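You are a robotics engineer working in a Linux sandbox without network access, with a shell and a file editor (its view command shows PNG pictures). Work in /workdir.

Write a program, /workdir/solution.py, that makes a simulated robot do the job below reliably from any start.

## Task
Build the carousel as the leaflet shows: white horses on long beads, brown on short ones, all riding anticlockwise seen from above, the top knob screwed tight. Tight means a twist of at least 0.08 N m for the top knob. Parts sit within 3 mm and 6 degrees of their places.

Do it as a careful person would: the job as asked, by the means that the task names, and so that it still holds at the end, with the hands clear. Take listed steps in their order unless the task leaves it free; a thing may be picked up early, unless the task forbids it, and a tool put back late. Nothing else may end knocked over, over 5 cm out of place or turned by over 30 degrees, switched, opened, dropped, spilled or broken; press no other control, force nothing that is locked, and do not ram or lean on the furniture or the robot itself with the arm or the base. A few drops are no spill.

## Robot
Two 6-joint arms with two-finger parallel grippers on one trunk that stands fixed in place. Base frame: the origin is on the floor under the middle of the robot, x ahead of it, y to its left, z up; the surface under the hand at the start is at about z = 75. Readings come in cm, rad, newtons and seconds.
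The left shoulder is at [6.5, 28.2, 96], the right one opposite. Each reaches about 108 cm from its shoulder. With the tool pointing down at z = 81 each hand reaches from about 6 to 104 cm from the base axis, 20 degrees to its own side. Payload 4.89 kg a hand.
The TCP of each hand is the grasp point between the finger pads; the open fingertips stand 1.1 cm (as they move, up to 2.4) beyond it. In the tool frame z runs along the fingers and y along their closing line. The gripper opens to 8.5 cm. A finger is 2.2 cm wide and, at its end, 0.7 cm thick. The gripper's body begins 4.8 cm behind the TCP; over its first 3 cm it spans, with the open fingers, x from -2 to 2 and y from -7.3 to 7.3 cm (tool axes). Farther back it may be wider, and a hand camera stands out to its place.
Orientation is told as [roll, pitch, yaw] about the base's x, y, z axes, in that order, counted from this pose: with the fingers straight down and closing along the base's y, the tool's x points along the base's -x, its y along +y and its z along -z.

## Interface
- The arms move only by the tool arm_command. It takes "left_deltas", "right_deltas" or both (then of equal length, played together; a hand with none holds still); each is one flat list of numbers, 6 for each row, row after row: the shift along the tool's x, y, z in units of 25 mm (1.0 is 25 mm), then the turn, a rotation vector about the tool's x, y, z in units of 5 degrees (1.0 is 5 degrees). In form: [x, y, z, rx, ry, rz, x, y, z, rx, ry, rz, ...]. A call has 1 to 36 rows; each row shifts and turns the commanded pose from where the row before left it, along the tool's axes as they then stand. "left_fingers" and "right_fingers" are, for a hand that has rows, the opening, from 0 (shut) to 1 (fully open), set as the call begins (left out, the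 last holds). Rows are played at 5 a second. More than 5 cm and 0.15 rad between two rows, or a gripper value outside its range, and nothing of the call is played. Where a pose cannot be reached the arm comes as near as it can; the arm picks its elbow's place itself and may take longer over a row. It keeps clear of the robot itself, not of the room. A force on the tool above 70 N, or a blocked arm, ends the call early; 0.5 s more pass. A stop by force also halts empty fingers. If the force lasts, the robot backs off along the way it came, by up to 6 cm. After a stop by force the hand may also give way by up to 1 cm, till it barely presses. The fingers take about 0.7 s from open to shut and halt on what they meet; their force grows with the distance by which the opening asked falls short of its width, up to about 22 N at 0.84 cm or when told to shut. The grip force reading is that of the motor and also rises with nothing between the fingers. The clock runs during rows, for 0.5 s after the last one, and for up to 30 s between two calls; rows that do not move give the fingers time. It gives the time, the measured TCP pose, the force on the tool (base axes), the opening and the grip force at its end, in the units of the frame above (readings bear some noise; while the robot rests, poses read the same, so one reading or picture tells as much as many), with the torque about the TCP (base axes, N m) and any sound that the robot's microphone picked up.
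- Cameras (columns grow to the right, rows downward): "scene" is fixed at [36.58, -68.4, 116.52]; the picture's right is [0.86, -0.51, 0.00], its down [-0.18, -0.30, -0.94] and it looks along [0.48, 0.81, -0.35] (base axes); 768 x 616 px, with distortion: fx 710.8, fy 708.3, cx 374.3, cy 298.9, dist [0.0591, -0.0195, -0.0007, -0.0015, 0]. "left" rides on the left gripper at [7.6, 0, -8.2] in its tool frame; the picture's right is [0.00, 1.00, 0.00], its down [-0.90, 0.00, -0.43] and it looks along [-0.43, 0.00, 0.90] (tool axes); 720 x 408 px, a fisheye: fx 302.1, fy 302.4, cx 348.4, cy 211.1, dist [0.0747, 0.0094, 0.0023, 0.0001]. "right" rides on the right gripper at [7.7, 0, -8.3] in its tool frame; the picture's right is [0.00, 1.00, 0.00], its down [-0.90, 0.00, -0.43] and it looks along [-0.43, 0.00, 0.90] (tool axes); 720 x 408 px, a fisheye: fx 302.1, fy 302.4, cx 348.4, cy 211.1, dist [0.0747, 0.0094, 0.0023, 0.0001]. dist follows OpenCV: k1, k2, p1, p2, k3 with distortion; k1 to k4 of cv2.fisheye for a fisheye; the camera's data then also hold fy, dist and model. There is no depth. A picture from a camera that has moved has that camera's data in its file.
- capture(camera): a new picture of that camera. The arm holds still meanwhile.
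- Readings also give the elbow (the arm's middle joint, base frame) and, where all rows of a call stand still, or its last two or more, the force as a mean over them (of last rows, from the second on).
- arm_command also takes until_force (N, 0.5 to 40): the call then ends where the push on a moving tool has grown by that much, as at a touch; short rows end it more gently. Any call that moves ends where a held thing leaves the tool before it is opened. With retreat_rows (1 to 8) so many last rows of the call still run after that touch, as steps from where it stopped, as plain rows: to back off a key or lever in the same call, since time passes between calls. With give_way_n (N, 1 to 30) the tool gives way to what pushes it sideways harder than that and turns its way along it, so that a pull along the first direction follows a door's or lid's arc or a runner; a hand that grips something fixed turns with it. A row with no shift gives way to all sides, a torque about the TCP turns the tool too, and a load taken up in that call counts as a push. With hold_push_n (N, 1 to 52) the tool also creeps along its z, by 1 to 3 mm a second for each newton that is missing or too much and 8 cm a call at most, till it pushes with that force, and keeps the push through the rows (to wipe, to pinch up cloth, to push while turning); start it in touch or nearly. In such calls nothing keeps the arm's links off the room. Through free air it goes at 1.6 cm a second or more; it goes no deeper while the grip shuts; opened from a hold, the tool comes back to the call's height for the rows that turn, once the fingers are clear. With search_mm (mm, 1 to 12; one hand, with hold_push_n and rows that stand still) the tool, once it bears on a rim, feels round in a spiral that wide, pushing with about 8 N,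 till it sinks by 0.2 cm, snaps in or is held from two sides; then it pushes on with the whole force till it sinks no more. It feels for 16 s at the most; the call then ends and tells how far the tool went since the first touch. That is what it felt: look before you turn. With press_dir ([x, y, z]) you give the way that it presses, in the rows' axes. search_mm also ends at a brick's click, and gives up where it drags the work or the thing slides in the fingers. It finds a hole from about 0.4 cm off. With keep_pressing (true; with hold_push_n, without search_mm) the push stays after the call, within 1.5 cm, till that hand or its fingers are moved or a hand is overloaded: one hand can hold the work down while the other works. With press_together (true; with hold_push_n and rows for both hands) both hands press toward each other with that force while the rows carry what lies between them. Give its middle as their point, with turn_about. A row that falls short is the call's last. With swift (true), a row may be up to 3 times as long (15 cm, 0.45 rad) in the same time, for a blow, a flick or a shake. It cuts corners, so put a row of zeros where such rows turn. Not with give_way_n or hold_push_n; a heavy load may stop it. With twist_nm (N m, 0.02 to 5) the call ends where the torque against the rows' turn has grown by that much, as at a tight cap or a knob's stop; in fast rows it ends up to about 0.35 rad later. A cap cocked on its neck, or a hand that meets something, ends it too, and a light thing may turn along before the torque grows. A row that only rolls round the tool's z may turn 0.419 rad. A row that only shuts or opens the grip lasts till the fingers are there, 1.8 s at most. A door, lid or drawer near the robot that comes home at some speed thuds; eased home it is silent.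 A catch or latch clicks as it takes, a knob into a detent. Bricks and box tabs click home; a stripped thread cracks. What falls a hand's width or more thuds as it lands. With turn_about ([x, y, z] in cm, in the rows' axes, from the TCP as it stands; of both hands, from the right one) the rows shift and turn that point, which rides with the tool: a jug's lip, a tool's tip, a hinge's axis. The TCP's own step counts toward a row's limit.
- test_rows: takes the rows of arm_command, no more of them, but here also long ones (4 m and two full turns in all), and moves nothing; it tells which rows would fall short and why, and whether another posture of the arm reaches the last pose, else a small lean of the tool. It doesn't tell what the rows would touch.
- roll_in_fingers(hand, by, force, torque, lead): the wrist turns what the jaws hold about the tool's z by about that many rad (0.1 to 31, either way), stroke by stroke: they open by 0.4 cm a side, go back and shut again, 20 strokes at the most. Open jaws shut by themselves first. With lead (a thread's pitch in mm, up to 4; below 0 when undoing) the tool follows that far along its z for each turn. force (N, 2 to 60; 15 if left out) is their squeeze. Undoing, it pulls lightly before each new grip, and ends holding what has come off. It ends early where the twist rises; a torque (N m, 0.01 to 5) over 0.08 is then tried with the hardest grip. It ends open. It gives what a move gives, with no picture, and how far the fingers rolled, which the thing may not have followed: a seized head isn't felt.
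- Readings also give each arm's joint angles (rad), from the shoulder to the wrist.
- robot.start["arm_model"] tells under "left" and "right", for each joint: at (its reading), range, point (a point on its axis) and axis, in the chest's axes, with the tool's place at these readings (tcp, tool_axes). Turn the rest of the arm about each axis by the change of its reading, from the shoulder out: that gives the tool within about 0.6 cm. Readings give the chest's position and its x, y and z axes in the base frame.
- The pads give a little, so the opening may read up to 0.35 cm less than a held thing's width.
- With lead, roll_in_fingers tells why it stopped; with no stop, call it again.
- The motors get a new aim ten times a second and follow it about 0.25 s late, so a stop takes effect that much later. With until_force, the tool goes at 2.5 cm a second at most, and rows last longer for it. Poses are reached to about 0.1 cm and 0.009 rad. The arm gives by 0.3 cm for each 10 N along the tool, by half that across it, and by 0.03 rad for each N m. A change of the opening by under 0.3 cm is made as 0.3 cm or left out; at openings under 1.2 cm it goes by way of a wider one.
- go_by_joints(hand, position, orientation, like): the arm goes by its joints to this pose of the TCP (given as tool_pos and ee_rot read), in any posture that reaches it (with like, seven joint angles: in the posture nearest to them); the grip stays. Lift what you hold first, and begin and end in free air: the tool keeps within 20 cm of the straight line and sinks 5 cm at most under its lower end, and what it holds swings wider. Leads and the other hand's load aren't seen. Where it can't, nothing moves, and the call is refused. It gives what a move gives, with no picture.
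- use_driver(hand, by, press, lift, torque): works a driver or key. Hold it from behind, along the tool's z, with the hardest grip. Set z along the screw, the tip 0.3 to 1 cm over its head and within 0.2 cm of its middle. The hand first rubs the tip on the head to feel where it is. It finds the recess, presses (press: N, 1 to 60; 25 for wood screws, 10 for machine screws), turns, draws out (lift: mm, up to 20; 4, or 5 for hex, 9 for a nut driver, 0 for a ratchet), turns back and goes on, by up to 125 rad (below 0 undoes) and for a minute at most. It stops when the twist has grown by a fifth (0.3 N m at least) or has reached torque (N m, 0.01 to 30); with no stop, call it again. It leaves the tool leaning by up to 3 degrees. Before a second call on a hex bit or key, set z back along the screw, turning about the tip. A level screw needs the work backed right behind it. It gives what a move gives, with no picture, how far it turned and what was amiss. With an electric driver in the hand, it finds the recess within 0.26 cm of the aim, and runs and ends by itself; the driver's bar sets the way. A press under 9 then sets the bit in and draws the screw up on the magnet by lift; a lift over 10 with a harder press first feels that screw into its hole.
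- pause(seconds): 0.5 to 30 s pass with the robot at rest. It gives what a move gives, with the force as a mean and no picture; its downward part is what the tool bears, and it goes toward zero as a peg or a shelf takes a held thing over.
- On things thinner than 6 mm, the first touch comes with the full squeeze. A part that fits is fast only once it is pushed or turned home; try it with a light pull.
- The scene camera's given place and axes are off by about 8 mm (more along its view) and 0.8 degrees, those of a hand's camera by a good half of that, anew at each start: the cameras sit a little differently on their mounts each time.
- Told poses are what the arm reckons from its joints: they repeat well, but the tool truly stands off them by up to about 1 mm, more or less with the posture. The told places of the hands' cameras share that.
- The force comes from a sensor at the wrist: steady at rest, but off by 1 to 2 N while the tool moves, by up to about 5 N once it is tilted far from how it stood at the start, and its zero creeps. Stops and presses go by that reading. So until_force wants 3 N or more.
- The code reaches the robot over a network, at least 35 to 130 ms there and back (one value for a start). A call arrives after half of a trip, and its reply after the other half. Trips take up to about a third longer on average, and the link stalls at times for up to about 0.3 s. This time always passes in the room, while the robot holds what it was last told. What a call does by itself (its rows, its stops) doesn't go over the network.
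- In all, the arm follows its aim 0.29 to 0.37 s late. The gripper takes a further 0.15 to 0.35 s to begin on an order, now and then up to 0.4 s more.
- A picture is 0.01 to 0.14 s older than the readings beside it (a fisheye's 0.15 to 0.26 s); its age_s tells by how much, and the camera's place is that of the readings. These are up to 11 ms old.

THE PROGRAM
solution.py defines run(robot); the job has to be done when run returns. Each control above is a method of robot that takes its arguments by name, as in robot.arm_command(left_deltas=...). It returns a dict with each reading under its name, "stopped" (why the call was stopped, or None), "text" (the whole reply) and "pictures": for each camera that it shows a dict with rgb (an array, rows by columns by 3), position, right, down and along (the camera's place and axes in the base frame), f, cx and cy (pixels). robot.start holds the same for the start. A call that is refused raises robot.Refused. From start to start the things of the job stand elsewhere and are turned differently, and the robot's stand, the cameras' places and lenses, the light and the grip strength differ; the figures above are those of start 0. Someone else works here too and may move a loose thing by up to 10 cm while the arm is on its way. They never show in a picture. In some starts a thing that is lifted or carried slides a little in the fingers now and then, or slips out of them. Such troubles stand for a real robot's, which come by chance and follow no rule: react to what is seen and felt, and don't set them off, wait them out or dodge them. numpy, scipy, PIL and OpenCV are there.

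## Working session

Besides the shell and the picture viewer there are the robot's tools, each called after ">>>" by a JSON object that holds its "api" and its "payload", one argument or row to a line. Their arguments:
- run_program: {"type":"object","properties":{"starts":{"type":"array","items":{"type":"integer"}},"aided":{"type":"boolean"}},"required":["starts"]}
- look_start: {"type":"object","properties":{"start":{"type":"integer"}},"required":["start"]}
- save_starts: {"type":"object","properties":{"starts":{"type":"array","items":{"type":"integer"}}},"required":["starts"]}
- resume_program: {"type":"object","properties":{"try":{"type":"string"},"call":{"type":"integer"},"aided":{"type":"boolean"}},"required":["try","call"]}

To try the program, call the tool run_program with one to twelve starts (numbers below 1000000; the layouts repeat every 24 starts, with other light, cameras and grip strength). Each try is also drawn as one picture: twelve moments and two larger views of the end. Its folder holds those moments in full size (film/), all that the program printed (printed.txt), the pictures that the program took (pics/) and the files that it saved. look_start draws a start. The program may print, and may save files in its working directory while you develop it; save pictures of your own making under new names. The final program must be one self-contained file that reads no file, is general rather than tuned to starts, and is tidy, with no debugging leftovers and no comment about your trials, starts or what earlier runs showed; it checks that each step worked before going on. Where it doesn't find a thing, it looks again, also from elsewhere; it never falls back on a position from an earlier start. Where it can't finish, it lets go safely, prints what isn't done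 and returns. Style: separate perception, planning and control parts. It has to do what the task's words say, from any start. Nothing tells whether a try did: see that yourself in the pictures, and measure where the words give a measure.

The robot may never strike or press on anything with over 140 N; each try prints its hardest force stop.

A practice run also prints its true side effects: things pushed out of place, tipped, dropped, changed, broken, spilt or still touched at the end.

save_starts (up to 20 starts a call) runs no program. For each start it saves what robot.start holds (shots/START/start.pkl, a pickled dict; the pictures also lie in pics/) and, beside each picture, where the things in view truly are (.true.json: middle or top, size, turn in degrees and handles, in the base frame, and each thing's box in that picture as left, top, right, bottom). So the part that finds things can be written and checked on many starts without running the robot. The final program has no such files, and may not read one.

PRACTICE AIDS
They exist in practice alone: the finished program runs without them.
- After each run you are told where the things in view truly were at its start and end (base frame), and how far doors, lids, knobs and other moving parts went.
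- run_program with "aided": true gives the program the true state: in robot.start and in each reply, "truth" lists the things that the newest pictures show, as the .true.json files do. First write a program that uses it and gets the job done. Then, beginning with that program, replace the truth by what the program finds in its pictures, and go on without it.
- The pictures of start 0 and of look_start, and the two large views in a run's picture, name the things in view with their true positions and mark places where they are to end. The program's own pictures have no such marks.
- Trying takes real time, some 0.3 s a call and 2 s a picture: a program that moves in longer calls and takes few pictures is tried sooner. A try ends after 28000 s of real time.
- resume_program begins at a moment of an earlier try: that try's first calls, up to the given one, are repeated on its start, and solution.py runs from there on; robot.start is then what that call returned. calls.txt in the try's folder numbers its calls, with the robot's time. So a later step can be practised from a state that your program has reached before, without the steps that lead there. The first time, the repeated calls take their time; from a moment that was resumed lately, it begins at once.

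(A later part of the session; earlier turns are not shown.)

```bash
cd /workdir; cat src/55_steps.py src/60_control.py
```

```text
# =============================================================================
# PLANNING: which part to take, how, and where to bring it
# =============================================================================

HOVER, AWKWARD, HOPELESS = 0.6, 2.5, 7.0
HEADINGS = frame(rotation=about(UP, AZIMUTHS[::2]))
WORK_BEARINGS = np.radians([135, 155, 180, 205, 225])
ASIDE, PARKED = ((58, 34, 108), 170, 0), ((53, 39, 108), -28, 28)
SURVEY = [((68, 22, 106), 170, 0), ((76, 24, 101), 80, 0), ((74, 28, 101), -22, 25),
          ((88, 24, 100), -25, 40), ((82, 7, 101), -38, 40)]


@dataclass
class Plan:
    thing: Thing
    pose: np.ndarray        # of the part, with the end up that is to be on top
    grasp: Grasp
    turn: float = 0.0       # of the deck, to be made first

    @property
    def cost(self):
        return self.grasp.cost + (1.5 + 0.8 * abs(self.turn) if self.turn else 0.0)


def tilt_in(part_frame_tools):
    return np.degrees(np.arctan2(part_frame_tools[..., 2, 0], -part_frame_tools[..., 2, 2]))


def fit_for_mating(kind):
    """A filter for the grasps from which a part can be put on directly."""
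    low, high = MATINGS[kind].tilts

    def wanted(tools, pinch):
        from_outside = kind.round or (pinch.closing[0] == 1) & (tools[:, 1, 2] > 0)
        return (tilt_in(tools) > low) & (tilt_in(tools) < high) & from_outside & (overhang(tools, pinch.width) < 0)
    return wanted


def fit_for_standing(tools, pinch):
    return (tilt_in(tools) > -47) & (tilt_in(tools) < 62)


def fit_for_laying(tools, pinch):
    return (np.abs(tools[:, 1, 2]) > 0.5) & (pinch.closing[0] == 1)


def ways_to_take(world, thing, wanted=None, shunned=()):
    """Pairs of a part's pose and a grasp; a lying part that is the same either way up has two poses."""
    flips = [0.0, np.pi] if thing.kind.reversible and not thing.upright else [0.0]
    ways = []
    for pose in turned(thing.pose, thing.middle, about(UP, flips)):
        posed = Thing(thing.kind, pose)
        if wanted:
            grasps = find_grasps(world, posed, wanted)
        else:
            grasps = [grasp for side in SIDES for grasp in search_grasps(world, posed, side)]
        ways += [(pose, grasp) for grasp in grasps if all(np.abs(grasp.tool - tool).max() > 0.3 for tool in shunned)]
    return ways


def cheapest_grasps(world, thing, wanted):
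    return sorted((grasp for _, grasp in ways_to_take(world, thing, wanted)), key=lambda grasp: grasp.cost)


def seats_for(world, kind, socket):
    """All poses that a part may have when it is home, and how far above them it has to come in."""
    spins = frame(rotation=about(UP, AZIMUTHS if kind.round else np.zeros(1)))
    return world.seat(kind, socket) @ spins, MATINGS[kind].entry - MATINGS[kind].seat + HOVER


def free_spots(world, thing):
    """Upright poses, in all headings, on a few free parts of the board, and their prices."""
    grid = np.stack(np.meshgrid(np.arange(-20.0, 8), np.arange(-36.0, 37), [0.0]), -1)
    spots, size = apply(world.board, grid.reshape(-1, 3)), POLE.radius if thing.kind is POLE else thing.kind.high[0]
    others = [other for other in world.things if other is not thing]
    room = np.min([other.distance(spots + lift * UP) for other in others for lift in (0.4, 2.5)], 0)
    costs = (0.5 * np.maximum(0, 7.5 - room) + 0.03 * np.abs(spots[:, 1] - thing.middle[1])
             + 0.04 * np.maximum(0, np.abs(spots[:, 1]) - 18) + 0.03 * np.abs(spots[:, 0] - 72))
    costs[(room < size + 0.8) | (np.linalg.norm(spots - world.centre, axis=1) < 9.5 + size)] = np.inf
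    places, prices = [], []
    for _ in range(8):
        index = costs.argmin()
        places += list(shifted(HEADINGS, spots[index]))
        prices += [costs[index]] * len(HEADINGS)
        costs[np.linalg.norm(spots - spots[index], axis=1) < 6] = np.inf
    return np.array(places), np.array(prices)


def spare_places(world, thing):
    """Poses in which a part can be stood or laid on the board, the height to come in at, and their prices."""
    seats, prices = free_spots(world, thing)
    if thing.kind is POLE:      # too thin to stand: it is leant so that it topples onto the spot
        leaning = frame((-POLE.radius, 0, 0.25), about((0, 1, 0), 0.6))
        options = [(seats @ leaning @ spin, 2 * HOPELESS) for spin in HEADINGS]
    else:
        options = [(seats, 0.0 if thing.kind.round else cost_to_retake(world, thing, seats))]
    foot = thing.middle * (1, 1, 0) + UP * world.ground(thing.middle[None])[0]
    for stance in () if thing.upright else {max(1, thing.stance)} | ({1, 2} if thing.stance > 2 else set()):
        lying = seats @ shifted(world.settled(thing, stance), -foot)
        options.append((lying, 5.0 + cost_to_retake(world, thing, lying)))
    return np.concatenate([poses for poses, _ in options]), 2.0, np.concatenate([prices + more for _, more in options])


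def cost_to_retake(world, thing, poses):
    """For a part set down in these poses, alike but for place and yaw, the cost of the grasp that takes it on."""
    pinch, resting = thing.kind.pinches[0], Thing(thing.kind, poses[0])
    holds = inverse(resting.pose) @ pinch_poses(world, resting, pinch)
    holds = holds[(fit_for_mating(thing.kind) if resting.upright else fit_for_standing)(holds, pinch)]
    if not len(holds):
        return np.full(len(poses), HOPELESS)
    tools = poses @ holds[np.argmin(np.abs(tilt_in(holds) - 50))]
    sweep = unit(UP - axis(tools, 2))[:, None] * np.linspace(0, 4.5, 3)[:, None]
    costs = [crowding(world, side, tools, gripper_balls(pinch.width + 2), [thing], sweep) for side in SIDES]
    return np.minimum(HOPELESS, np.min(costs, 0))


def joint_travel(side, a, b):
    return np.abs(joints_for(side, a)[0] - joints_for(side, b)[0]).max(-1)


def best_drop(side, tool, drops):
    """Of some drops the cheapest for an arm that comes from this pose, and its cost."""
    costs = [drop.cost + 0.15 * joint_travel(side, tool, drop.tool) for drop in drops]
    return drops[np.argmin(costs)], min(costs)


def best_plan(world, plans, destination):
    """The plan that makes taking a part and setting it on one of destination()'s seats cheapest, and its cost."""
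    best, best_cost, least_drop, drops = None, np.inf, np.inf, {}
    for bound, plan in sorted(((plan.cost, plan) for plan in plans), key=lambda entry: entry[0]):
        if bound + min(least_drop, 2.0) > best_cost - 0.2:
            break
        grasp, in_hand = plan.grasp, inverse(plan.grasp.tool) @ plan.pose
        hold = np.round(in_hand[:3, 2:] if plan.thing.kind.round else in_hand[:3], 1)
        key = (plan.turn, grasp.side, id(grasp.pinch), *np.round(2 * hold[:, -1]), *hold[:, :-1].ravel())
        if key not in drops:
            with world.turned_by(plan.turn):
                drops[key] = find_drops(world, grasp.side, plan.thing, in_hand, grasp.pinch.width, *destination())
        if drops[key]:
            drop_cost = best_drop(grasp.side, grasp.tool, drops[key])[1]
            least_drop = min(least_drop, drop_cost)
            if bound + drop_cost < best_cost:
                price_grasp(world, plan.thing, grasp)
            if plan.cost + drop_cost < best_cost:
                best, best_cost = plan, plan.cost + drop_cost
    return best, best_cost


def turn_to_front(world, socket, heading=np.pi):
    return wrap(heading - bearing(axis(world.socket(socket), 0)))


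def plan_round(world):
    """The sockets in the order in which an anticlockwise turn brings them to the front, and about that turn's angle."""
    turns = [turn_to_front(world, socket, np.pi + 0.12) for socket in range(len(SOCKETS))]
    first = np.argmin(np.abs(turns))
    return [(first - step) % len(SOCKETS) for step in range(len(SOCKETS))], turns[first] + np.radians(232)


def plan_mating(world, kind, socket, shunned=()):
    """A plan that takes a part of this kind straight to its seat, after a turn of the deck if need be; or None."""
    turns = [0.0]
    if socket is not None and any(world.stacks):
        turns = [0.0] * int(abs(turn_to_front(world, socket)) < 1.2) + list(turn_to_front(world, socket, WORK_BEARINGS))
    plans = [Plan(thing, pose, grasp, turn) for thing in world.of(kind)
             for pose, grasp in ways_to_take(world, thing, fit_for_mating(kind), shunned) for turn in turns]
    return best_plan(world, plans, lambda: seats_for(world, kind, socket))[0]


def plan_staging(world, thing, shunned=()):
    """A plan that sets a part down on a free place, from where it is easy to take; or None."""
    places, options = spare_places(world, thing), []
    for wanted in (fit_for_laying if thing.overturned else fit_for_standing, None):
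        plans = [Plan(thing, pose, grasp) for pose, grasp in ways_to_take(world, thing, wanted, shunned)]
        options.append(best_plan(world, plans, lambda: places))
        if options[-1][0] and options[-1][0].cost < AWKWARD:
            break
    return min(options, key=lambda option: option[1])[0]


def ease_of_taking(world, thing):
    """The cost of a part's cheapest plain grasp."""
    cost = np.inf
    for grasp in cheapest_grasps(world, thing, fit_for_standing):
        if grasp.cost < cost - 0.2:
            cost = min(cost, price_grasp(world, thing, grasp))
    return cost


def plan_clearing(world, shunned=()):
    """A plan that moves a part which is where the deck will turn, or which the carousel will cut off; or None."""
    outline = Thing(OUTLINE, world.base.pose, loose=False)
    for thing in [thing for thing in world.things if thing.movable]:
        under = outline.distance(apply(thing.pose, thing.kind.skin)).min() < 0.3
        if under or thing.middle[0] > world.centre[0] and np.linalg.norm(thing.middle - world.centre) < 24:
            world.things.append(outline)
            later = np.inf if under else ease_of_taking(world, thing)
            world.things.remove(outline)
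            plan = plan_staging(world, thing, shunned) if later > AWKWARD else None
            if plan and plan.cost < later - 0.5:
                return plan
    return None


def neighbours(world, things):
    """The small loose parts that stand round these things, nearest first."""
    gaps = {other: min(thing.distance(other.middle[None])[0] for thing in things)
            for other in world.things if other.movable and other not in things}
    return sorted((other for other in gaps if gaps[other] < 14), key=gaps.get)


@dataclass
class Drag:
    """A turn of the deck by the top of one of its poles."""
    socket: int
    grasp: Grasp
    angle: float
    follow: float           # the share of the turn that the hand, and with it the pole, makes too


def drag_poses(world, socket, tool, angles, follow):
    twisted = turned(tool, origin(world.socket(socket)), about(UP, (follow - 1) * angles))
    return turned(twisted, world.centre, about(UP, angles))


def plan_drag(world, angle):
    """A drag that gives the deck as much of a turn as one grasp can, or None."""
    pinch = POLE.pinches[-1]
    opening = pinch.width + 1.5
    for share in (1.0, 0.5, 0.34, 0.2):
        steps, options = angle * share * np.linspace(0, 1, 7), []
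        for (socket, stack), side, follow in itertools.product(enumerate(world.stacks), SIDES, (1.0, 0.5, 0.0)):
            if not stack or len(stack) == 3 and follow < 1:
                continue
            tools = pinch_poses(world, stack[0], pinch)
            tools = tools[np.isin(np.round(tilt_in(inverse(stack[0].pose) @ tools)), (30, 45))]
            arcs = drag_poses(world, socket, tools[:, None], steps, follow)
            joints, slack = joints_for(side, shifted(arcs[:, :, None], np.array([0 * UP, 4 * UP])))
            arcs = arcs[(slack.min((1, 2)) > 0.04) & (np.abs(np.diff(joints, axis=1)).max((1, 2, 3)) < 1.0)]
            costs = np.zeros(len(arcs))
            for index, step in enumerate(steps):
                with world.turned_by(step):
                    costs = np.maximum(costs, crowding(world, side, arcs[:, index], gripper_balls(opening)))
            for arc, cost in zip(arcs, costs):
                if cost < AWKWARD + 1 / share:
                    grasp = Grasp(side, pinch, arc[0], opening, cost + 0.3 * len(stack))
                    options.append((Drag(socket, grasp, steps[-1], follow), arc[-1]))
        for drag, end in sorted(options, key=lambda option: option[0].grasp.cost):
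            cost, drag.grasp.way = way_out(world, drag.grasp.side, drag.grasp.tool, opening)
            with world.turned_by(drag.angle):
                if cost + way_out(world, drag.grasp.side, end, opening)[0] < np.inf:
                    return drag
    return None


def plan_righting(world, socket):
    """A grasp of a pole's top, and a pose near it from which the camera sees the pole and the deck; or None."""
    pole = world.stacks[socket][0]
    for grasp in cheapest_grasps(world, pole, lambda tools, pinch: (pinch is POLE.pinches[-1]) & (tilt_in(tools) > 40)):
        places = shifted(grasp.tool, 2.5 * UP - np.outer((7.5, 5.0), unit(axis(grasp.tool, 0) * (1, 1, 0))))
        places = places[clearances(world, grasp.side, places, gripper_balls(grasp.opening)).min(1) > 0.5]
        if len(places) and price_grasp(world, pole, grasp) < np.inf:
            return grasp, places[0]
    return None


def plan_heading(world, horse):
    """The cheapest grasp by which a horse on its pole can be turned, or None."""
    grasps = cheapest_grasps(world, horse, fit_for_mating(horse.kind))
    return next((grasp for grasp in grasps if price_grasp(world, horse, grasp) < np.inf), None)


def standoffs(hover, kind):
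    """Tool poses back from the hover, from where the camera sees past the held part to its entry."""
    back = -unit(axis(hover, 0) * (1, 1, 0))
    reach = 1.15 * kind.high[1] + 3.6
    return shifted(hover, [back * (reach - less) + rise * UP for less in (0.0, 1.3) for rise in (0.4, 2.0, 4.5, 8.0)])


def holding_upright(tool, in_hand, kind, seat):
    """The tool's pose next to this one that has the held part on the seat."""
    part = tool @ in_hand
    rotation = swing_between(axis(part, 2), axis(seat, 2)) @ part[:3, :3] if kind.round else seat[:3, :3]
    return frame(origin(seat), rotation) @ inverse(in_hand)


def dither(tool, attempt):
    """Level offsets to try round an entry: none, then a wider ring each attempt, long in the camera's line of sight."""
    cells = sorted(itertools.product(range(-4, 5), range(-2, 3)), key=lambda cell: np.hypot(cell[0] / 1.6, cell[1]))
    first, last = (1, 5, 11, 19, 27)[attempt:attempt + 2]
    ahead = unit(axis(tool, 0) * (1, 1, 0))
    return 0.14 * np.array(cells[:1] + cells[first:last]) @ np.array([ahead, np.cross(UP, ahead)])


def station(side, position, azimuth, tilt):
    """A pose given for the left hand, with angles in degrees, as it is for either hand."""
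    rotation = tool_rotation(SIDES[side] * np.radians(azimuth), np.radians(tilt))
    return frame(np.multiply(position, (1, SIDES[side], 1)), rotation)


def survey_stations(side, vary):
    """Poses from which one hand's camera sees its half of the table; vary moves them about."""
    stations = []
    for position, azimuth, tilt in SURVEY:
        moved = station(side, position + RANDOM.uniform((-5, -4, 0), (0, 4, 3)), azimuth + RANDOM.uniform(-8, 8), tilt)
        stations.append(moved if vary and joints_for(side, moved)[1] > 0.03 else station(side, position, azimuth, tilt))
    return stations


def knob_tool(world, azimuth, height):
    return frame(world.centre * (1, 1, 0) + height * UP, tool_rotation(azimuth + np.pi, np.radians(-30)))


def plan_strokes(world, height):
    """The arm with the widest easy swing round the knob, and the azimuths where a stroke begins and ends."""
    azimuths, options = np.radians(np.arange(80, -81, -5)), []
    for side in SIDES:
        tools = np.array([knob_tool(world, azimuth, height) for azimuth in azimuths])
        easy = joints_for(side, shifted(tools[:, None], np.array([0 * UP, 4 * UP])))[1].min(1) > 0.1
        runs, count = ndimage.label(easy)
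        for run in range(1, count + 1):
            span = azimuths[runs == run]
            options.append((len(span), side, span[0], span[-1]))
    return max(options)[1:]
# =============================================================================
# CONTROL: one arm's moves
# =============================================================================

class Trouble(Exception):
    """A step did not go as planned."""


class Mislaid(Trouble):
    """Things on the table may no longer be where they were seen."""


class Slipped(Mislaid):
    """The held part has left the fingers."""


@dataclass
class Load:
    thing: Thing
    pinch: Pinch
    in_hand: np.ndarray
    width: float


class Hand:
    """Drives one arm, and keeps track of its commanded pose (the aim) and of what it holds."""

    def __init__(self, robot, side):
        self.robot, self.side, self.reading = robot, side, robot.start
        self.aim, self.load, self.mount = self.pose, None, None

    def read(self, name):
        return np.array(self.reading[f"{self.side}_{name}"])

    @property
    def pose(self):
        return frame(self.read("tool_pos"), Rotation.from_euler("xyz", self.read("ee_rot")).as_matrix() @ TOOL_DOWN)

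    @property
    def width(self):
        return float(self.read("grip_width"))

    def follow(self, poses, opening=None, **options):
        """Play the poses as rows; tells why the arm stopped early, or None."""
        poses = np.concatenate([[self.aim], poses])
        steps = inverse(poses[:-1]) @ poses[1:]
        rows = np.c_[origin(steps) / 2.5, np.degrees(rotation_vector(steps[:, :3, :3])) / 5]
        if opening is not None:
            options[f"{self.side}_fingers"] = float(np.clip(opening / FULL_OPENING, 0, 1))
        for first in range(0, len(rows), 36):
            deltas = {f"{self.side}_deltas": rows[first:first + 36].ravel().tolist()}
            self.reading = self.robot.arm_command(**deltas, **options)
            if self.reading["stopped"]:
                break
        short = np.linalg.norm(origin(self.pose) - origin(poses[-1])) > 0.7
        show(self, poses, options)  # DEV
        stopped = self.reading["stopped"] or ("fell short" if short else None)
        drift = 1.0 if stopped or "hold_push_n" in options else min(0.7, 0.15 + 0.05 * np.abs(rows).sum())
        self.aim = between(poses[-1], self.pose, drift)
        if self.load:
            self.feel_load(doubtful=stopped and "until_force" not in options)
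        return stopped

    def feel_load(self, doubtful):
        """Keep the held part's pose up to date, and notice when the fingers hold nothing, or only a shaft."""
        load, self.load = self.load, None
        if doubtful or self.width < load.width - 0.35:
            self.set_opening(0)
            if self.width < np.clip(load.width - 0.35, 0.35, 1.2):
                raise Slipped(f"the {load.thing.kind.name} slipped out of the fingers")
        load.thing.pose, load.width, self.load = self.pose @ load.in_hand, self.width, load

    def move(self, goal, step=2.0, **options):
        return self.follow(straight(self.aim, goal, step), **options)

    def shift(self, offset, step=2.0, **options):
        return self.move(shifted(self.aim, offset), step, **options)

    def trim(self, goal, point=(0, 0, 0), within=0.04):
        """Take out the arm's tracking error at a point that rides with the tool."""
        for _ in range(3):
            error = (apply(goal, [point]) - apply(self.pose, [point]))[0]
            if np.linalg.norm(error * (1, 1, 0.5)) < within:
                break
            self.shift(error)

    def lower(self, goal, force=5):
        """Go down to a pose and a little beyond it, slowly at the end, till something pushes back."""
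        near = shifted(goal, UP * min(0.5, self.aim[2, 3] - goal[2, 3]))
        way = np.concatenate([straight(self.aim, near, 0.5), straight(near, shifted(goal, -0.2 * UP), 0.12)])
        self.follow(way, until_force=force)

    def set_opening(self, opening):
        self.follow([self.aim], opening)

    def pinch(self, width):
        """Shut the fingers; tells whether they hold something of this width."""
        self.set_opening(0)
        return abs(self.width - width + 0.05) < 0.4 + 0.04 * width

    def release(self, opening):
        self.load = None
        self.set_opening(opening)

    def rest(self):
        self.reading = self.robot.pause(seconds=0.5)

    def look(self):
        self.rest()
        picture = self.robot.capture(camera=self.side)["pictures"][self.side]
        keep(self, picture)  # DEV
        return View(picture, self.pose, self.width, np.eye(4) if self.mount is None else self.mount)
```

```bash
cd /workdir; cat src/65_builder.py; cat dev/aid2.py dev/slip.py
```

```text
# =============================================================================
# CONTROL: looking over the table, and moving parts about on it
# =============================================================================

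class Workshop:
    """Both hands and the world that they work in."""

    def __init__(self, robot):
        self.hands = {side: Hand(robot, side) for side in SIDES}
        self.world = None
        self.shunned = []       # grasps that have failed
        self.doubted = []       # places where a part has been missed
        self.moved = []         # parts that have been put out of the way

    def missing(self):
        return [kind for kind in LOOSE_KINDS if sum(thing.kind is kind for thing in self.world.things) < kind.count]

    def tour(self, hand, vary):
        """Pictures from one hand's survey stations; the first tour also finds how its camera sits."""
        views = []
        for pose in survey_stations(hand.side, vary):
            hand.follow(swinging(hand.side, hand.aim, pose), FULL_OPENING)
            views.append(hand.look())
        hand.follow(swinging(hand.side, hand.aim, station(hand.side, *PARKED)))
        if hand.mount is None:
            hand.mount = find_mount(views)
            for view in views:
                view.camera = view.told @ hand.mount
        return views

    def survey(self):
        """Find everything on the table anew, from further places if something doesn't show; gives the views."""
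        for hand in self.hands.values():
            if self.world:
                self.park(hand)
            else:
                hand.follow(swinging(hand.side, hand.aim, station(hand.side, *ASIDE)))
        views = []
        for _ in range(2):
            vary = bool(self.world or views)
            views += [view for hand in self.hands.values() for view in self.tour(hand, vary)]
            self.world = self.world or find_board(views)
            if self.world:
                find_leaflet(self.world, views)
                if self.world.of(DECK, loose=False):
                    find_deck_again(self.world, views)
                find_parts(self.world, views)
                note_world(self)  # DEV
                if not self.missing():
                    break
        if not self.world:
            raise Trouble("the base is not to be seen")
        return views

    def shape_of(self, hand, opening=0.0):
        """The balls that fill a hand and its load, and the things that they aren't to be tested against."""
        balls = gripper_balls(max(opening, hand.width))
        if not hand.load:
            return balls, []
        return np.vstack([balls, load_balls(hand.load.thing.kind, hand.load.in_hand)]), [hand.load.thing]

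    def travel(self, hand, goal, opening=None):
        route = find_route(self.world, hand.side, hand.aim, goal, *self.shape_of(hand, opening or 0.0))
        if route is None:
            raise Trouble("the arm has no free way")
        if hand.follow(route, opening):
            raise Mislaid("the arm was stopped on its way")

    def park(self, hand):
        goal = station(hand.side, *PARKED)
        for _ in range(4):
            if np.linalg.norm(origin(hand.aim) - origin(goal)) < 1:
                return
            try:
                self.travel(hand, goal)
            except Trouble:
                hand.shift(5 * unit(UP - axis(hand.aim, 2)), until_force=12)

    def reach_for(self, grasp, place=None):
        """With the other hand out of the way, bring a hand to a place, or to the start of a grasp's way in."""
        for hand in self.hands.values():
            if hand.side != grasp.side:
                self.park(hand)
        hand = self.hands[grasp.side]
        self.travel(hand, shifted(grasp.tool, grasp.way) if place is None else place, grasp.opening)
        return hand

    def grip(self, hand, tool, grasp):
        """Go in along a grasp's way and shut the fingers; backs out if they meet anything else."""
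        outside = shifted(tool, grasp.way)
        hand.move(outside)
        blocked = hand.move(tool, 0.5, until_force=5)
        if not blocked:
            hand.trim(tool, within=0.08)
            if hand.pinch(grasp.pinch.width):
                return
        hand.release(grasp.opening)
        hand.move(outside)
        raise Mislaid("the fingers met something" if blocked else "the fingers didn't close on the part")

    def fetch(self, plan):
        """Pick up a plan's part, and give the hand that holds it."""
        thing, grasp = plan.thing, plan.grasp
        log("FETCH", thing.kind.name, thing.middle, grasp.side, angles(grasp.tool), f"w {grasp.pinch.width:.1f} open {grasp.opening:.1f} cost {grasp.cost:.1f}", grasp.way)  # DEV
        thing.pose = plan.pose
        self.shunned.append(grasp.tool)
        hand = self.reach_for(grasp)
        view = hand.look()
        pose = examine(self.world, thing, view)
        places = [other.middle for other in strayed(self.world, view, thing.middle)]
        gone = [place for place in places if all(np.linalg.norm(place - known) > 1 for known in self.doubted)]
        self.doubted += gone
        if pose is None or gone:
            raise Mislaid("a part is no longer where it was seen")
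        before, thing.pose = Thing(thing.kind, thing.pose), pose
        if np.linalg.norm(thing.middle - before.middle) > 0.6 or thing.kind.turn_between(pose, before.pose) > 0.2:
            raise Trouble("a part stands differently than it seemed")
        tool = pose @ inverse(before.pose) @ grasp.tool
        if thing.kind.round and thing.upright:
            tool = shifted(grasp.tool, thing.middle - before.middle)
        self.grip(hand, tool, grasp)
        self.shunned.pop()
        in_hand = inverse(hand.pose) @ pose
        centred = shifted(in_hand, -apply(in_hand, [grasp.pinch.centre])[0] * (0, 1, 0))
        hand.load = Load(thing, grasp.pinch, centred, hand.width)
        hand.shift(LIFT * UP, 0.9)
        return hand

    def check_load(self, hand, view):
        """Measure the held part; tells whether it sits about as it was thought to."""
        load = hand.load
        in_hand = measure_held(view, load.thing.kind, load.pinch, load.in_hand)
        if in_hand is None:
            return False
        before, load.in_hand = Thing(load.thing.kind, view.tool @ load.in_hand), in_hand
        load.thing.pose = view.tool @ in_hand
        return (np.linalg.norm(load.thing.middle - before.middle) < 0.5
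                and angle_between(axis(load.thing.pose, 2), axis(before.pose, 2)) < 0.12)

    def choose_drop(self, hand, *destination):
        """How to set the held part on one of some seats; if need be with less room to spare than was planned."""
        load = hand.load
        for leeway in (0.0, 0.15, 0.3, 0.5):
            drops = find_drops(self.world, hand.side, load.thing, load.in_hand, load.width, *destination, leeway=leeway)
            if drops:
                log("   leeway", leeway) if leeway else None  # DEV
                return best_drop(hand.side, hand.aim, drops)[0]
        raise Trouble("the part can't be set down as it is held")

    def let_go(self, hand, drop):
        hand.release(drop.opening)
        hand.shift(drop.way, 1.2)

    def set_aside(self, hand):
        """Put the held part on a free place."""
        thing = hand.load.thing
        self.check_load(hand, hand.look())
        for _ in range(3):
            drop = self.choose_drop(hand, *spare_places(self.world, thing))
            log("ASIDE", thing.kind.name, origin(drop.part), angles(drop.tool), f"cost {drop.cost:.1f}")  # DEV
            self.travel(hand, shifted(drop.tool, drop.rise * UP))
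            if self.check_load(hand, hand.look()):
                break
        tool = holding_upright(drop.tool, hand.load.in_hand, thing.kind, drop.part)
        hand.move(shifted(tool, drop.rise * UP))
        hand.lower(tool, force=4)
        if hand.pose[2, 3] > max(tool[2, 3], drop.tool[2, 3]) + 0.6:
            hand.shift(LIFT * UP)
            raise Mislaid("something is on the free place")
        thing.pose = shifted(thing.pose, UP * (drop.part[2, 3] - thing.pose[2, 3]))
        thing.pose = frame(origin(thing.pose), (tool @ hand.load.in_hand)[:3, :3])
        self.let_go(hand, drop)

    def empty_hands(self):
        """Put down whatever is held: on a free place, or else straight below; tells whether its place is known."""
        known = True
        for hand in self.hands.values():
            for _ in range(2):
                try:
                    if hand.load:
                        self.set_aside(hand)
                except Trouble:
                    known = False
            with contextlib.suppress(Trouble):
                if hand.load:
                    hand.shift(UP * (TABLE_TOP - hand.aim[2, 3]), 0.4, until_force=4)
                    hand.release(hand.width + 1.4)
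                    hand.shift(4.5 * UP)
        return known
import builtins, pickle, time, os, traceback
np.set_printoptions(precision=2,suppress=True,linewidth=200)
DEV={'looks':0,'calls':0}
KINDS={k.name:k for k in LOOSE_KINDS+[BASE,HOLDER,STOP,PEG,RAILS,LEAFLET]}
def log(*a):
    with open('log.txt','a') as f: builtins.print(*a,file=f)
def angles(tool):
    y=tool[:3,1]; az=bearing(np.cross(y,UP))+np.pi; a=np.array([np.cos(az),np.sin(az),0])
    if tool[:3,0]@a*np.abs(tool[2,2])<0: az+=np.pi; a=-a
    return int(round(np.degrees(wrap(az)))),int(round(np.degrees(np.arctan2(tool[:3,2]@a,-tool[2,2]))))
def show(h,poses,options):
    L=h.reading; x=[l for l in L['text'].split('\n') if not l.startswith(('left','right','clock','chest','truth','stopped')) and l.strip()]
    log('      .%d'%DEV['calls'],h.side[0],'t',L['clock'],'n',len(poses)-1,h.read('tool_pos'),'e',origin(h.pose)-origin(poses[-1]),'F',h.read('force'),h.read('torque')[2],'w',h.width,','.join(k[:9] for k in options),(L['stopped'] or '')[:70],' | '.join(x)[:200])
def state(b):
    w=b.world
    S=dict(calls=DEV['calls'],mounts={s:h.mount for s,h in b.hands.items()},aims={s:h.aim for s,h in b.hands.items()})
    if w:
        S.update(board=w.board,things=[(t.kind.name,t.pose,t.loose) for t in w.things],carousel=[w.things.index(t) for t in w.carousel],stacks=[[w.things.index(t) for t in s] for s in w.stacks],
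            loads={s:(w.things.index(h.load.thing),vars(h.load.pinch),h.load.in_hand,h.load.width) for s,h in b.hands.items() if h.load and h.load.thing in w.things})
    return S
def world_from(S):
    w=World(S['board']); w.things=[Thing(KINDS[n],p,l) for n,p,l in S['things']]; w.base=w.things[0]
    w.carousel=[w.things[i] for i in S['carousel']]; w.stacks=[[w.things[i] for i in s] for s in S['stacks']]
    return w
def keep(h,picture):
    d=dict(picture); d['rgb']=cv2.imencode('.png',np.asarray(d['rgb']))[1]; T=DEV.get('truth') or []
    if isinstance(T,dict): T=T['things']
    d.update(side=h.side,tool=h.pose,width=h.width,state=state(DEV['b']),truth=T)
    os.makedirs('looks',exist_ok=True); pickle.dump(d,open('looks/%03d.pkl'%DEV['looks'],'wb'))
    tip=apply(h.pose,[(0,0,1.5)])[0]
    near=sorted(T,key=lambda t:np.linalg.norm(np.array(t['centre'])-tip))[:3] if h.mount is not None and tip[2]<100 else []
    log('   LOOK',DEV['looks'],'call',DEV['calls'],'cpu %.0f'%time.process_time(),'; '.join('%s %s y%d t%d z%.1f'%(t['name'].split()[-1],t['centre'],t['yaw'],t['tilt'],t['foot_top_z'][0]) for t in near)); DEV['looks']+=1
def note_world(b):
    w=b.world
    log('WORLD call',DEV['calls'],w.centre,'; '.join('%s %s%s'%(t.kind.name,t.middle.round(1),'' if t.upright else ' lying') for t in w.things if t.loose))
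    pickle.dump(state(b),open('state_%04d.pkl'%DEV['calls'],'wb'))
def attach(b,robot):
    DEV['b']=b
    class Counting:
        start=robot.start
        def __getattr__(s,name):
            def call(**k):
                r=getattr(robot,name)(**k); DEV['calls']+=1
                if name=='capture': DEV['truth']=r.get('truth')
                return r
            return call
    for h in b.hands.values(): h.robot=Counting()
_run=run
def run(robot):
    try: _run(robot)
    except Exception: log(traceback.format_exc()); print('CRASH')
_attach=attach
def attach(b,robot):
    _attach(b,robot)
    rng=np.random.default_rng(int(abs(robot.start['left_tool_pos'][0]*1000+robot.start['pictures']['left']['f']*1000)))
    st={'load':None,'left':0}
    for h in b.hands.values():
        def wrapped(h=h,inner=h.robot):
            class Slippery:
                start=robot.start
                def __getattr__(s,name): return getattr(inner,name)
                def arm_command(s,**k):
                    key=h.side+'_deltas'; rows=np.reshape(k[key],(-1,6))
                    if h.load is None or h.side+'_fingers' in k: return inner.arm_command(**k)
                    if st['load'] is not h.load:
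                        p=0.12 if h.load.thing.kind is DECK else 0.3
                        st['load']=h.load; st['left']=int(rng.integers(4,90)) if rng.random()<p else 10**6
                    if len(rows)<=st['left']:
                        st['left']-=len(rows); return inner.arm_command(**k)
                    n=max(1,st['left']); st['left']=10**6
                    inner.arm_command(**{**k,key:rows[:n].ravel().tolist()})
                    inner.arm_command(**{key:[0.0]*12,h.side+'_fingers':min(1.0,(h.width+0.9)/8.5)})
                    r=dict(inner.arm_command(**{key:[0.0]*6,h.side+'_fingers':0.0})); r['stopped']='the held thing left the tool (INJECTED)'
                    log('INJECT',h.load.thing.kind.name,r[h.side+'_tool_pos'])
                    return r
            return Slippery()
        h.robot=wrapped()
```

```bash
cd /workdir; cat src/70_job.py
```

```text
# =============================================================================
# CONTROL: the leaflet's steps
# =============================================================================

ENTRY_GAP, LEAN_TOLERANCE = 0.25, 0.33
HEADING_TOLERANCE, HEADING_LIMIT = np.radians([2.5, 4.2])
KNOB_GRIP, KNOB_OPENING, KNOB_TRAVEL, KNOB_STEP, TIGHT = 2.9, 4.3, 0.65, 0.3, 0.095


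class Builder(Workshop):
    """Puts the carousel together."""

    def turn_deck(self, angle):
        while abs(angle) > 0.06:
            drag = plan_drag(self.world, angle)
            if drag is None:
                raise Trouble("no pole can be reached to turn the deck")
            log("DRAG", drag.socket, drag.grasp.side, angles(drag.grasp.tool), np.degrees([drag.angle, angle]), drag.follow, f"cost {drag.grasp.cost:.1f}")  # DEV
            hand, before = self.reach_for(drag.grasp), self.world.socket(drag.socket)
            if measure_deck(self.world, hand.look()) is None:
                raise Mislaid("the deck isn't as it was left")
            now = self.world.socket(drag.socket)
            self.grip(hand, shifted(drag.grasp.tool, origin(now) - origin(before)), drag.grasp)
            turn = drag.angle - bearing(axis(inverse(before) @ now, 0))
            steps = np.linspace(0, turn, 2 + int(abs(turn) / 0.07))[1:]
            blocked = hand.follow(drag_poses(self.world, drag.socket, hand.aim, steps, drag.follow), until_force=8)
            pole = apply(hand.pose, [UP * (fingertip(hand.width) - drag.grasp.pinch.depth)])[0]
            hand.release(drag.grasp.opening)
            self.world.move_carousel(turn=wrap(bearing(pole - self.world.centre) - bearing(axis(now, 0))))
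            hand.shift(way_out(self.world, hand.side, hand.aim, drag.grasp.opening)[1], 1.2)
            if blocked:
                raise Mislaid("the deck doesn't turn freely")
            angle -= drag.angle

    def line_up(self, hand, socket):
        """See the held part and its entry in one picture; gives the drop and the entry."""
        kind = hand.load.thing.kind
        for attempt in range(4):
            drop = self.choose_drop(hand, *seats_for(self.world, kind, socket))
            places = standoffs(shifted(drop.tool, drop.rise * UP), kind)
            places = places[clearances(self.world, hand.side, places, *self.shape_of(hand)).min(1) > 0.15]
            if not len(places):
                break
            log("LINE UP", kind.name, socket, angles(drop.tool), f"cost {drop.cost:.1f} open {drop.opening:.1f}", drop.way, len(places))  # DEV
            self.travel(hand, places[attempt // 2 % len(places)])
            view = hand.look()
            steady = self.check_load(hand, view)
            entry = measure_entry(self.world, view, kind, socket)
            if entry is None and attempt >= 2:
                entry = origin(self.world.seat(kind, socket)) + (MATINGS[kind].entry - MATINGS[kind].seat) * UP
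            if steady and entry is not None:
                return drop, entry
        raise Mislaid(f"the {kind.name} can't be lined up")

    def thread(self, hand, tool, entry, attempt):
        """Feel for the entry from this pose over it; tells whether the part went in."""
        mating = MATINGS[hand.load.thing.kind]
        mouth = apply(hand.load.in_hand, [mating.mouth * UP])[0]
        for offset in dither(tool, attempt):
            hand.move(shifted(tool, offset), 0.6)
            hand.trim(shifted(tool, offset), mouth)
            hand.shift(-(ENTRY_GAP + mating.lead) * UP, 0.12, until_force=4)
            depth = entry[2] - apply(hand.pose, [mouth])[0, 2]
            log("   peck", offset, f"depth {depth:.2f}", apply(hand.pose, [mouth])[0] - entry)  # DEV
            if depth > mating.lead - 0.3:
                return True
            hand.shift(UP * (tool[2, 3] - hand.aim[2, 3]))
        return False

    def slide_home(self, hand, home):
        """Lower a threaded part to its seat, easing it sideways where it binds; tells whether it got there."""
        if hand.pose[2, 3] < home[2, 3] + 0.15:
            return True
        for _ in range(4):
            free = hand.read("force")
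            if not hand.move(shifted(home, 0.3 * UP), 0.5, until_force=5):
                hand.trim(shifted(home, 0.3 * UP), within=0.06)
                hand.lower(home)
            log("   home", origin(hand.pose) - origin(home))  # DEV
            if hand.pose[2, 3] < home[2, 3] + 0.3:
                return True
            ease = 0.07 * unit((hand.read("force") - free) * (1, 1, 0))
            home = shifted(home, ease)
            hand.shift(0.3 * UP + ease)
        return False

    def put_on(self, hand, socket):
        """Bring the held part to its seat, let go of it and see that it is there."""
        load, thing = hand.load, hand.load.thing
        kind, mating = thing.kind, MATINGS[thing.kind]
        for attempt in range(4):
            drop, entry = self.line_up(hand, socket)
            seat = self.world.seat(kind, socket)
            home = holding_upright(drop.tool, load.in_hand, kind, seat)
            hover = shifted(home, entry + HOVER * UP - origin(seat))
            poised = shifted(hover, (ENTRY_GAP - HOVER - mating.mouth) * UP)
            try:
                self.travel(hand, hover)
                if self.thread(hand, poised, entry, attempt) and self.slide_home(hand, home):
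                    break
                hand.move(hover, 1.0)
                hand.shift(1.2 * UP)
            except Slipped:
                log("   SLIPPED at the entry")  # DEV
                break       # it may well have slid down to its seat
        else:
            raise Trouble(f"the {kind.name} doesn't go on")
        self.let_go(hand, drop)
        thing.pose = home @ load.in_hand
        self.world.mount(thing, socket)
        grasp = Grasp(hand.side, load.pinch, home, drop.opening, drop.cost, drop.way)
        if not self.is_seated(hand, thing, grasp, socket) and measure_seated(self.world, self.survey(), thing) is None:
            self.world.unmount(thing, socket)
            raise Mislaid(f"the {kind.name} isn't on its seat")

    def is_seated(self, hand, thing, grasp, socket):
        """Look at a part that should be home, from farther off if need be, and turn a horse that heads askew."""
        hold, backed = inverse(thing.pose) @ grasp.tool, False
        for _ in range(4):
            view = hand.look()
            if socket is not None or thing.kind is DECK:
                measure_deck(self.world, view, doubt=0.08)
            askew = measure_seated(self.world, [view], thing)
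            if askew is None:
                if backed:
                    return False
                backed = True
                self.travel(hand, shifted(hand.aim, 3 * unit(UP - axis(hand.aim, 2))))
            elif abs(askew) < HEADING_TOLERANCE:
                break
            else:
                log("   STRAIGHTEN", np.degrees(askew))  # DEV
                self.grip(hand, turned(thing.pose, origin(thing.pose), about(UP, askew)) @ hold, grasp)
                hand.follow(circling(hand.aim, origin(thing.pose), -askew))
                self.let_go(hand, grasp)
        return True

    def make_room(self, kind):
        """Move a part of this kind, or one that stands by it, to where it is easy to take."""
        things = self.world.of(kind)
        plans = [plan_staging(self.world, thing, self.shunned) for thing in things if thing.movable]
        plan = min(filter(None, plans), key=lambda entry: entry.cost, default=None)
        for other in neighbours(self.world, things):
            if plan is None and other not in self.moved:
                plan = plan_staging(self.world, other, self.shunned)
        if plan is None:
            self.shunned.clear()
            raise Mislaid(f"no {kind.name} can be taken")
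        self.set_aside(self.fetch(plan))
        self.moved.append(plan.thing)

    def persist(self, step, tries):
        """Repeat a step till it tells that it is done, tidying up after each trouble."""
        last = None
        for _ in range(tries):
            try:
                if step():
                    return
            except Trouble as trouble:
                log("TROUBLE", type(trouble).__name__, trouble)  # DEV
                last = trouble
                if not self.empty_hands() or isinstance(trouble, Mislaid):
                    self.survey()
        raise Trouble(str(last or "a step makes no headway"))

    def clear_the_way(self):
        def step():
            plan = plan_clearing(self.world, self.shunned)
            if plan:
                self.set_aside(self.fetch(plan))
            return plan is None
        with contextlib.suppress(Trouble):
            self.persist(step, 10)

    def install(self, kind, socket=None):
        def step():
            if not self.world.of(kind):
                raise Mislaid(f"no {kind.name} is to be seen")
            plan = plan_mating(self.world, kind, socket, self.shunned)
            if plan is None:
                self.make_room(kind)
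            elif plan.turn:
                self.turn_deck(plan.turn)
            else:
                self.put_on(self.fetch(plan), socket)
            return len(self.world.of(kind, loose=False)) > count
        count = len(self.world.of(kind, loose=False))
        self.persist(lambda: len(self.world.of(kind, loose=False)) > count or step(), 12)

    def fill_sockets(self, level):
        """Give each socket its pole, its bead or its horse, while the deck is turned on anticlockwise."""
        order, self.world.turn_to_come = plan_round(self.world)
        for socket in order:
            self.install(STACKS[socket][level], socket)

    def finish_turn(self):
        """Bring the deck near the angle that the horses' headings were set for."""
        with contextlib.suppress(Trouble):
            self.persist(lambda: abs(self.world.turn_to_come) < 0.85 or self.turn_deck(self.world.turn_to_come), 3)
        self.world.turn_to_come = 0.0

    def look_round(self):
        """Pictures from beside each pole, brought into line with one another by the deck."""
        views = []
        for socket in range(len(SOCKETS)):
            plan, before = plan_righting(self.world, socket), self.world.centre
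            view = plan and self.reach_for(*plan).look()
            if view and measure_deck(self.world, view) is not None:
                for other in views:
                    other.camera = shifted(other.camera, self.world.centre - before)
                views.append(view)
        return views

    def right_pole(self, socket, lean):
        """Take a pole, whose top is off by lean, by that top and set it upright."""
        plan, before = plan_righting(self.world, socket), origin(self.world.socket(socket))
        if plan is None:
            return
        grasp, hand = plan[0], self.reach_for(*plan)
        measure_deck(self.world, hand.look())
        log("RIGHT", socket, grasp.side, angles(grasp.tool), f"cost {grasp.cost:.1f}", lean)  # DEV
        upright = shifted(grasp.tool, origin(self.world.socket(socket)) - before)
        pivot = origin(self.world.seat(POLE, socket)) + POLE_PIVOT * UP
        leaning = turned(upright, pivot, swing_between(UP, lean + (POLE.height - POLE_PIVOT) * UP))
        self.travel(hand, shifted(leaning, grasp.way))
        self.grip(hand, leaning, grasp)
        hand.move(upright, 0.15)
        hand.trim(upright, within=0.08)
        self.let_go(hand, grasp)

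    def right_horse(self, socket):
        """Correct a horse's heading; to reach one at the back, the deck is turned there and back."""
        horse = self.world.stacks[socket][-1]
        if plan_heading(self.world, horse) is None:
            self.turn_deck(min(turn_to_front(self.world, socket, WORK_BEARINGS), key=abs))
        grasp = plan_heading(self.world, horse)
        log("HEADING", socket, grasp and (grasp.side, angles(grasp.tool), grasp.cost))  # DEV
        if grasp:
            self.is_seated(self.reach_for(grasp), horse, grasp, socket)

    def true_up(self):
        """Check all poles and horses, and correct those that are out of true; tells whether none was."""
        self.finish_turn()
        views, leans, headings = self.look_round(), {}, {}
        for socket, (*_, horse) in enumerate(self.world.stacks):
            horse.pose, top = self.world.seat(horse.kind, socket), measure_pole(self.world, views, socket)
            leans[socket] = 0 * UP if top is None else (top - origin(horse.pose)) * (1, 1, 0)
            headings[socket] = abs(measure_seated(self.world, views, horse) or 0.0)
        log("ROUND", len(views), np.array(list(leans.values()))[:, :2].ravel(), np.degrees(list(headings.values())))  # DEV
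        leaning = [socket for socket in leans if np.linalg.norm(leans[socket]) > LEAN_TOLERANCE]
        for socket in leaning:
            self.right_pole(socket, leans[socket])
        worst = max(headings, key=headings.get)
        if headings[worst] > HEADING_LIMIT:
            self.right_horse(worst)
        return not leaning and headings[worst] <= HEADING_LIMIT

    def mount_horses(self):
        self.fill_sockets(2)
        with contextlib.suppress(Trouble):
            self.persist(self.true_up, 7)
        self.finish_turn()

    def twist(self, hand, angle, press, step=0.1, **options):
        """Turn the gripped knob, pressing it lightly down."""
        arc, down = circling(hand.aim, self.world.centre, angle, step), hand.aim[:3, :3].T @ -UP
        return hand.follow(arc, hold_push_n=press, press_dir=down.tolist(), **options)

    def grip_knob(self, hand, tool, push=2.0):
        """Swing the open fingers round the knob to a pose and shut them; gives what a push will read as."""
        hand.release(KNOB_OPENING)
        swing = wrap(bearing(axis(tool, 2)) - bearing(axis(hand.aim, 2)))
        hand.follow(turned(tool, self.world.centre, about(UP, np.linspace(-swing, 0, 2 + int(abs(swing) / 0.13)))))
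        hand.trim(tool, within=0.1)
        press = float(np.clip(hand.read("force")[2], -1.0, 4.0)) + push
        if not hand.pinch(KNOB.pinches[0].width):
            raise Trouble("the knob isn't on the spindle")
        return press

    def holding_twist(self, hand, tool, push):
        """How hard the knob resists a slow turn: the torque under load less that with open fingers."""
        press, loaded, free = self.grip_knob(hand, tool, push), [], []
        for angle in (-0.1, -0.04, -0.04):
            self.twist(hand, angle, press, 0.03)
            loaded.append(hand.read("torque")[2])
            hand.rest()
            loaded.append(hand.read("torque")[2])
        hand.release(KNOB_OPENING)
        for _ in range(6):
            hand.rest()
            free.append(hand.read("torque")[2])
        log("   TWIST", np.array(loaded), np.array(free), np.mean(loaded[2:]) - np.mean(free))  # DEV
        return np.mean(loaded[2:]) - np.mean(free)

    def is_tight(self, hand, tool):
        """Test the knob; if the answer is close, once more with a firmer push, which holds the base better."""
        twist = self.holding_twist(hand, tool, 2.0)
        return twist > 1.5 * TIGHT or twist > 0.7 * TIGHT and self.holding_twist(hand, tool, 5.0) > TIGHT

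    def screw_knob(self):
        """Turn the knob clockwise till it is tight, in short steps, since from then on the carousel turns along."""
        top = self.world.seat(KNOB)[2, 3] + KNOB_GRIP
        side, first, last = plan_strokes(self.world, top)
        grasp = Grasp(side, KNOB.pinches[0], knob_tool(self.world, first, top), KNOB_OPENING, 0.0, 4 * UP)
        hand = self.reach_for(grasp)
        measure_spindle(self.world, hand.look())
        hand.move(knob_tool(self.world, first, top), 0.5, until_force=6)
        height, usual = top, [[] for _ in np.arange(last, first, KNOB_STEP)]
        for _ in range(int(12 * 2 * np.pi / (first - last))):
            press, before = self.grip_knob(hand, knob_tool(self.world, first, height)), hand.pose[2, 3]
            for readings in usual:
                stopped = self.twist(hand, (last - first) / len(usual), press, twist_nm=0.2)
                torque = hand.read("torque")[2]
                resists = stopped or len(readings) > 0 and torque > np.median(readings) + 0.08
                if resists:
                    break
                readings.append(torque)
            height = np.clip(height + hand.pose[2, 3] - before, top - KNOB_TRAVEL, top)
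            log("   stroke", f"height {height:.2f} press {press:.1f}", [float(r[-1]) for r in usual if r], resists)  # DEV
            if resists and self.is_tight(hand, knob_tool(self.world, (first + last) / 2, height)):
                hand.shift(4 * UP)
                return
        raise Trouble("the knob doesn't come tight")

    def steps(self):
        """The leaflet's steps in their order, each with its name."""
        return [("finding the parts", self.survey),
                ("the deck", lambda: (self.clear_the_way(), self.install(DECK))),
                ("the column", lambda: (self.clear_the_way(), self.install(COLUMN))),
                ("the poles", lambda: self.fill_sockets(0)),
                ("the beads", lambda: self.fill_sockets(1)),
                ("the horses", self.mount_horses),
                ("the canopy", lambda: self.install(CANOPY)),
                ("the top knob", lambda: self.install(KNOB)),
                ("screwing the knob tight", self.screw_knob)]

    def stand_clear(self):
        self.empty_hands()
        for hand in self.hands.values() if self.world else ():
            if hand.width < KNOB_OPENING - 1:
                hand.release(hand.width + 1.2)
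            self.park(hand)


def run(robot):
    builder = Builder(robot)
    steps = builder.steps()
    attach(builder, robot)  # DEV
    try:
        while steps:
            steps[0][1]()
            steps.pop(0)
            note_world(builder)  # DEV
        print("The carousel is built and its knob is tight.")
    except Exception as trouble:
        log(traceback.format_exc())  # DEV
        print(f"Stopped: {trouble}. Not done: {', '.join(name for name, _ in steps)}.")
    with contextlib.suppress(Trouble, robot.Refused):
        builder.stand_clear()
```

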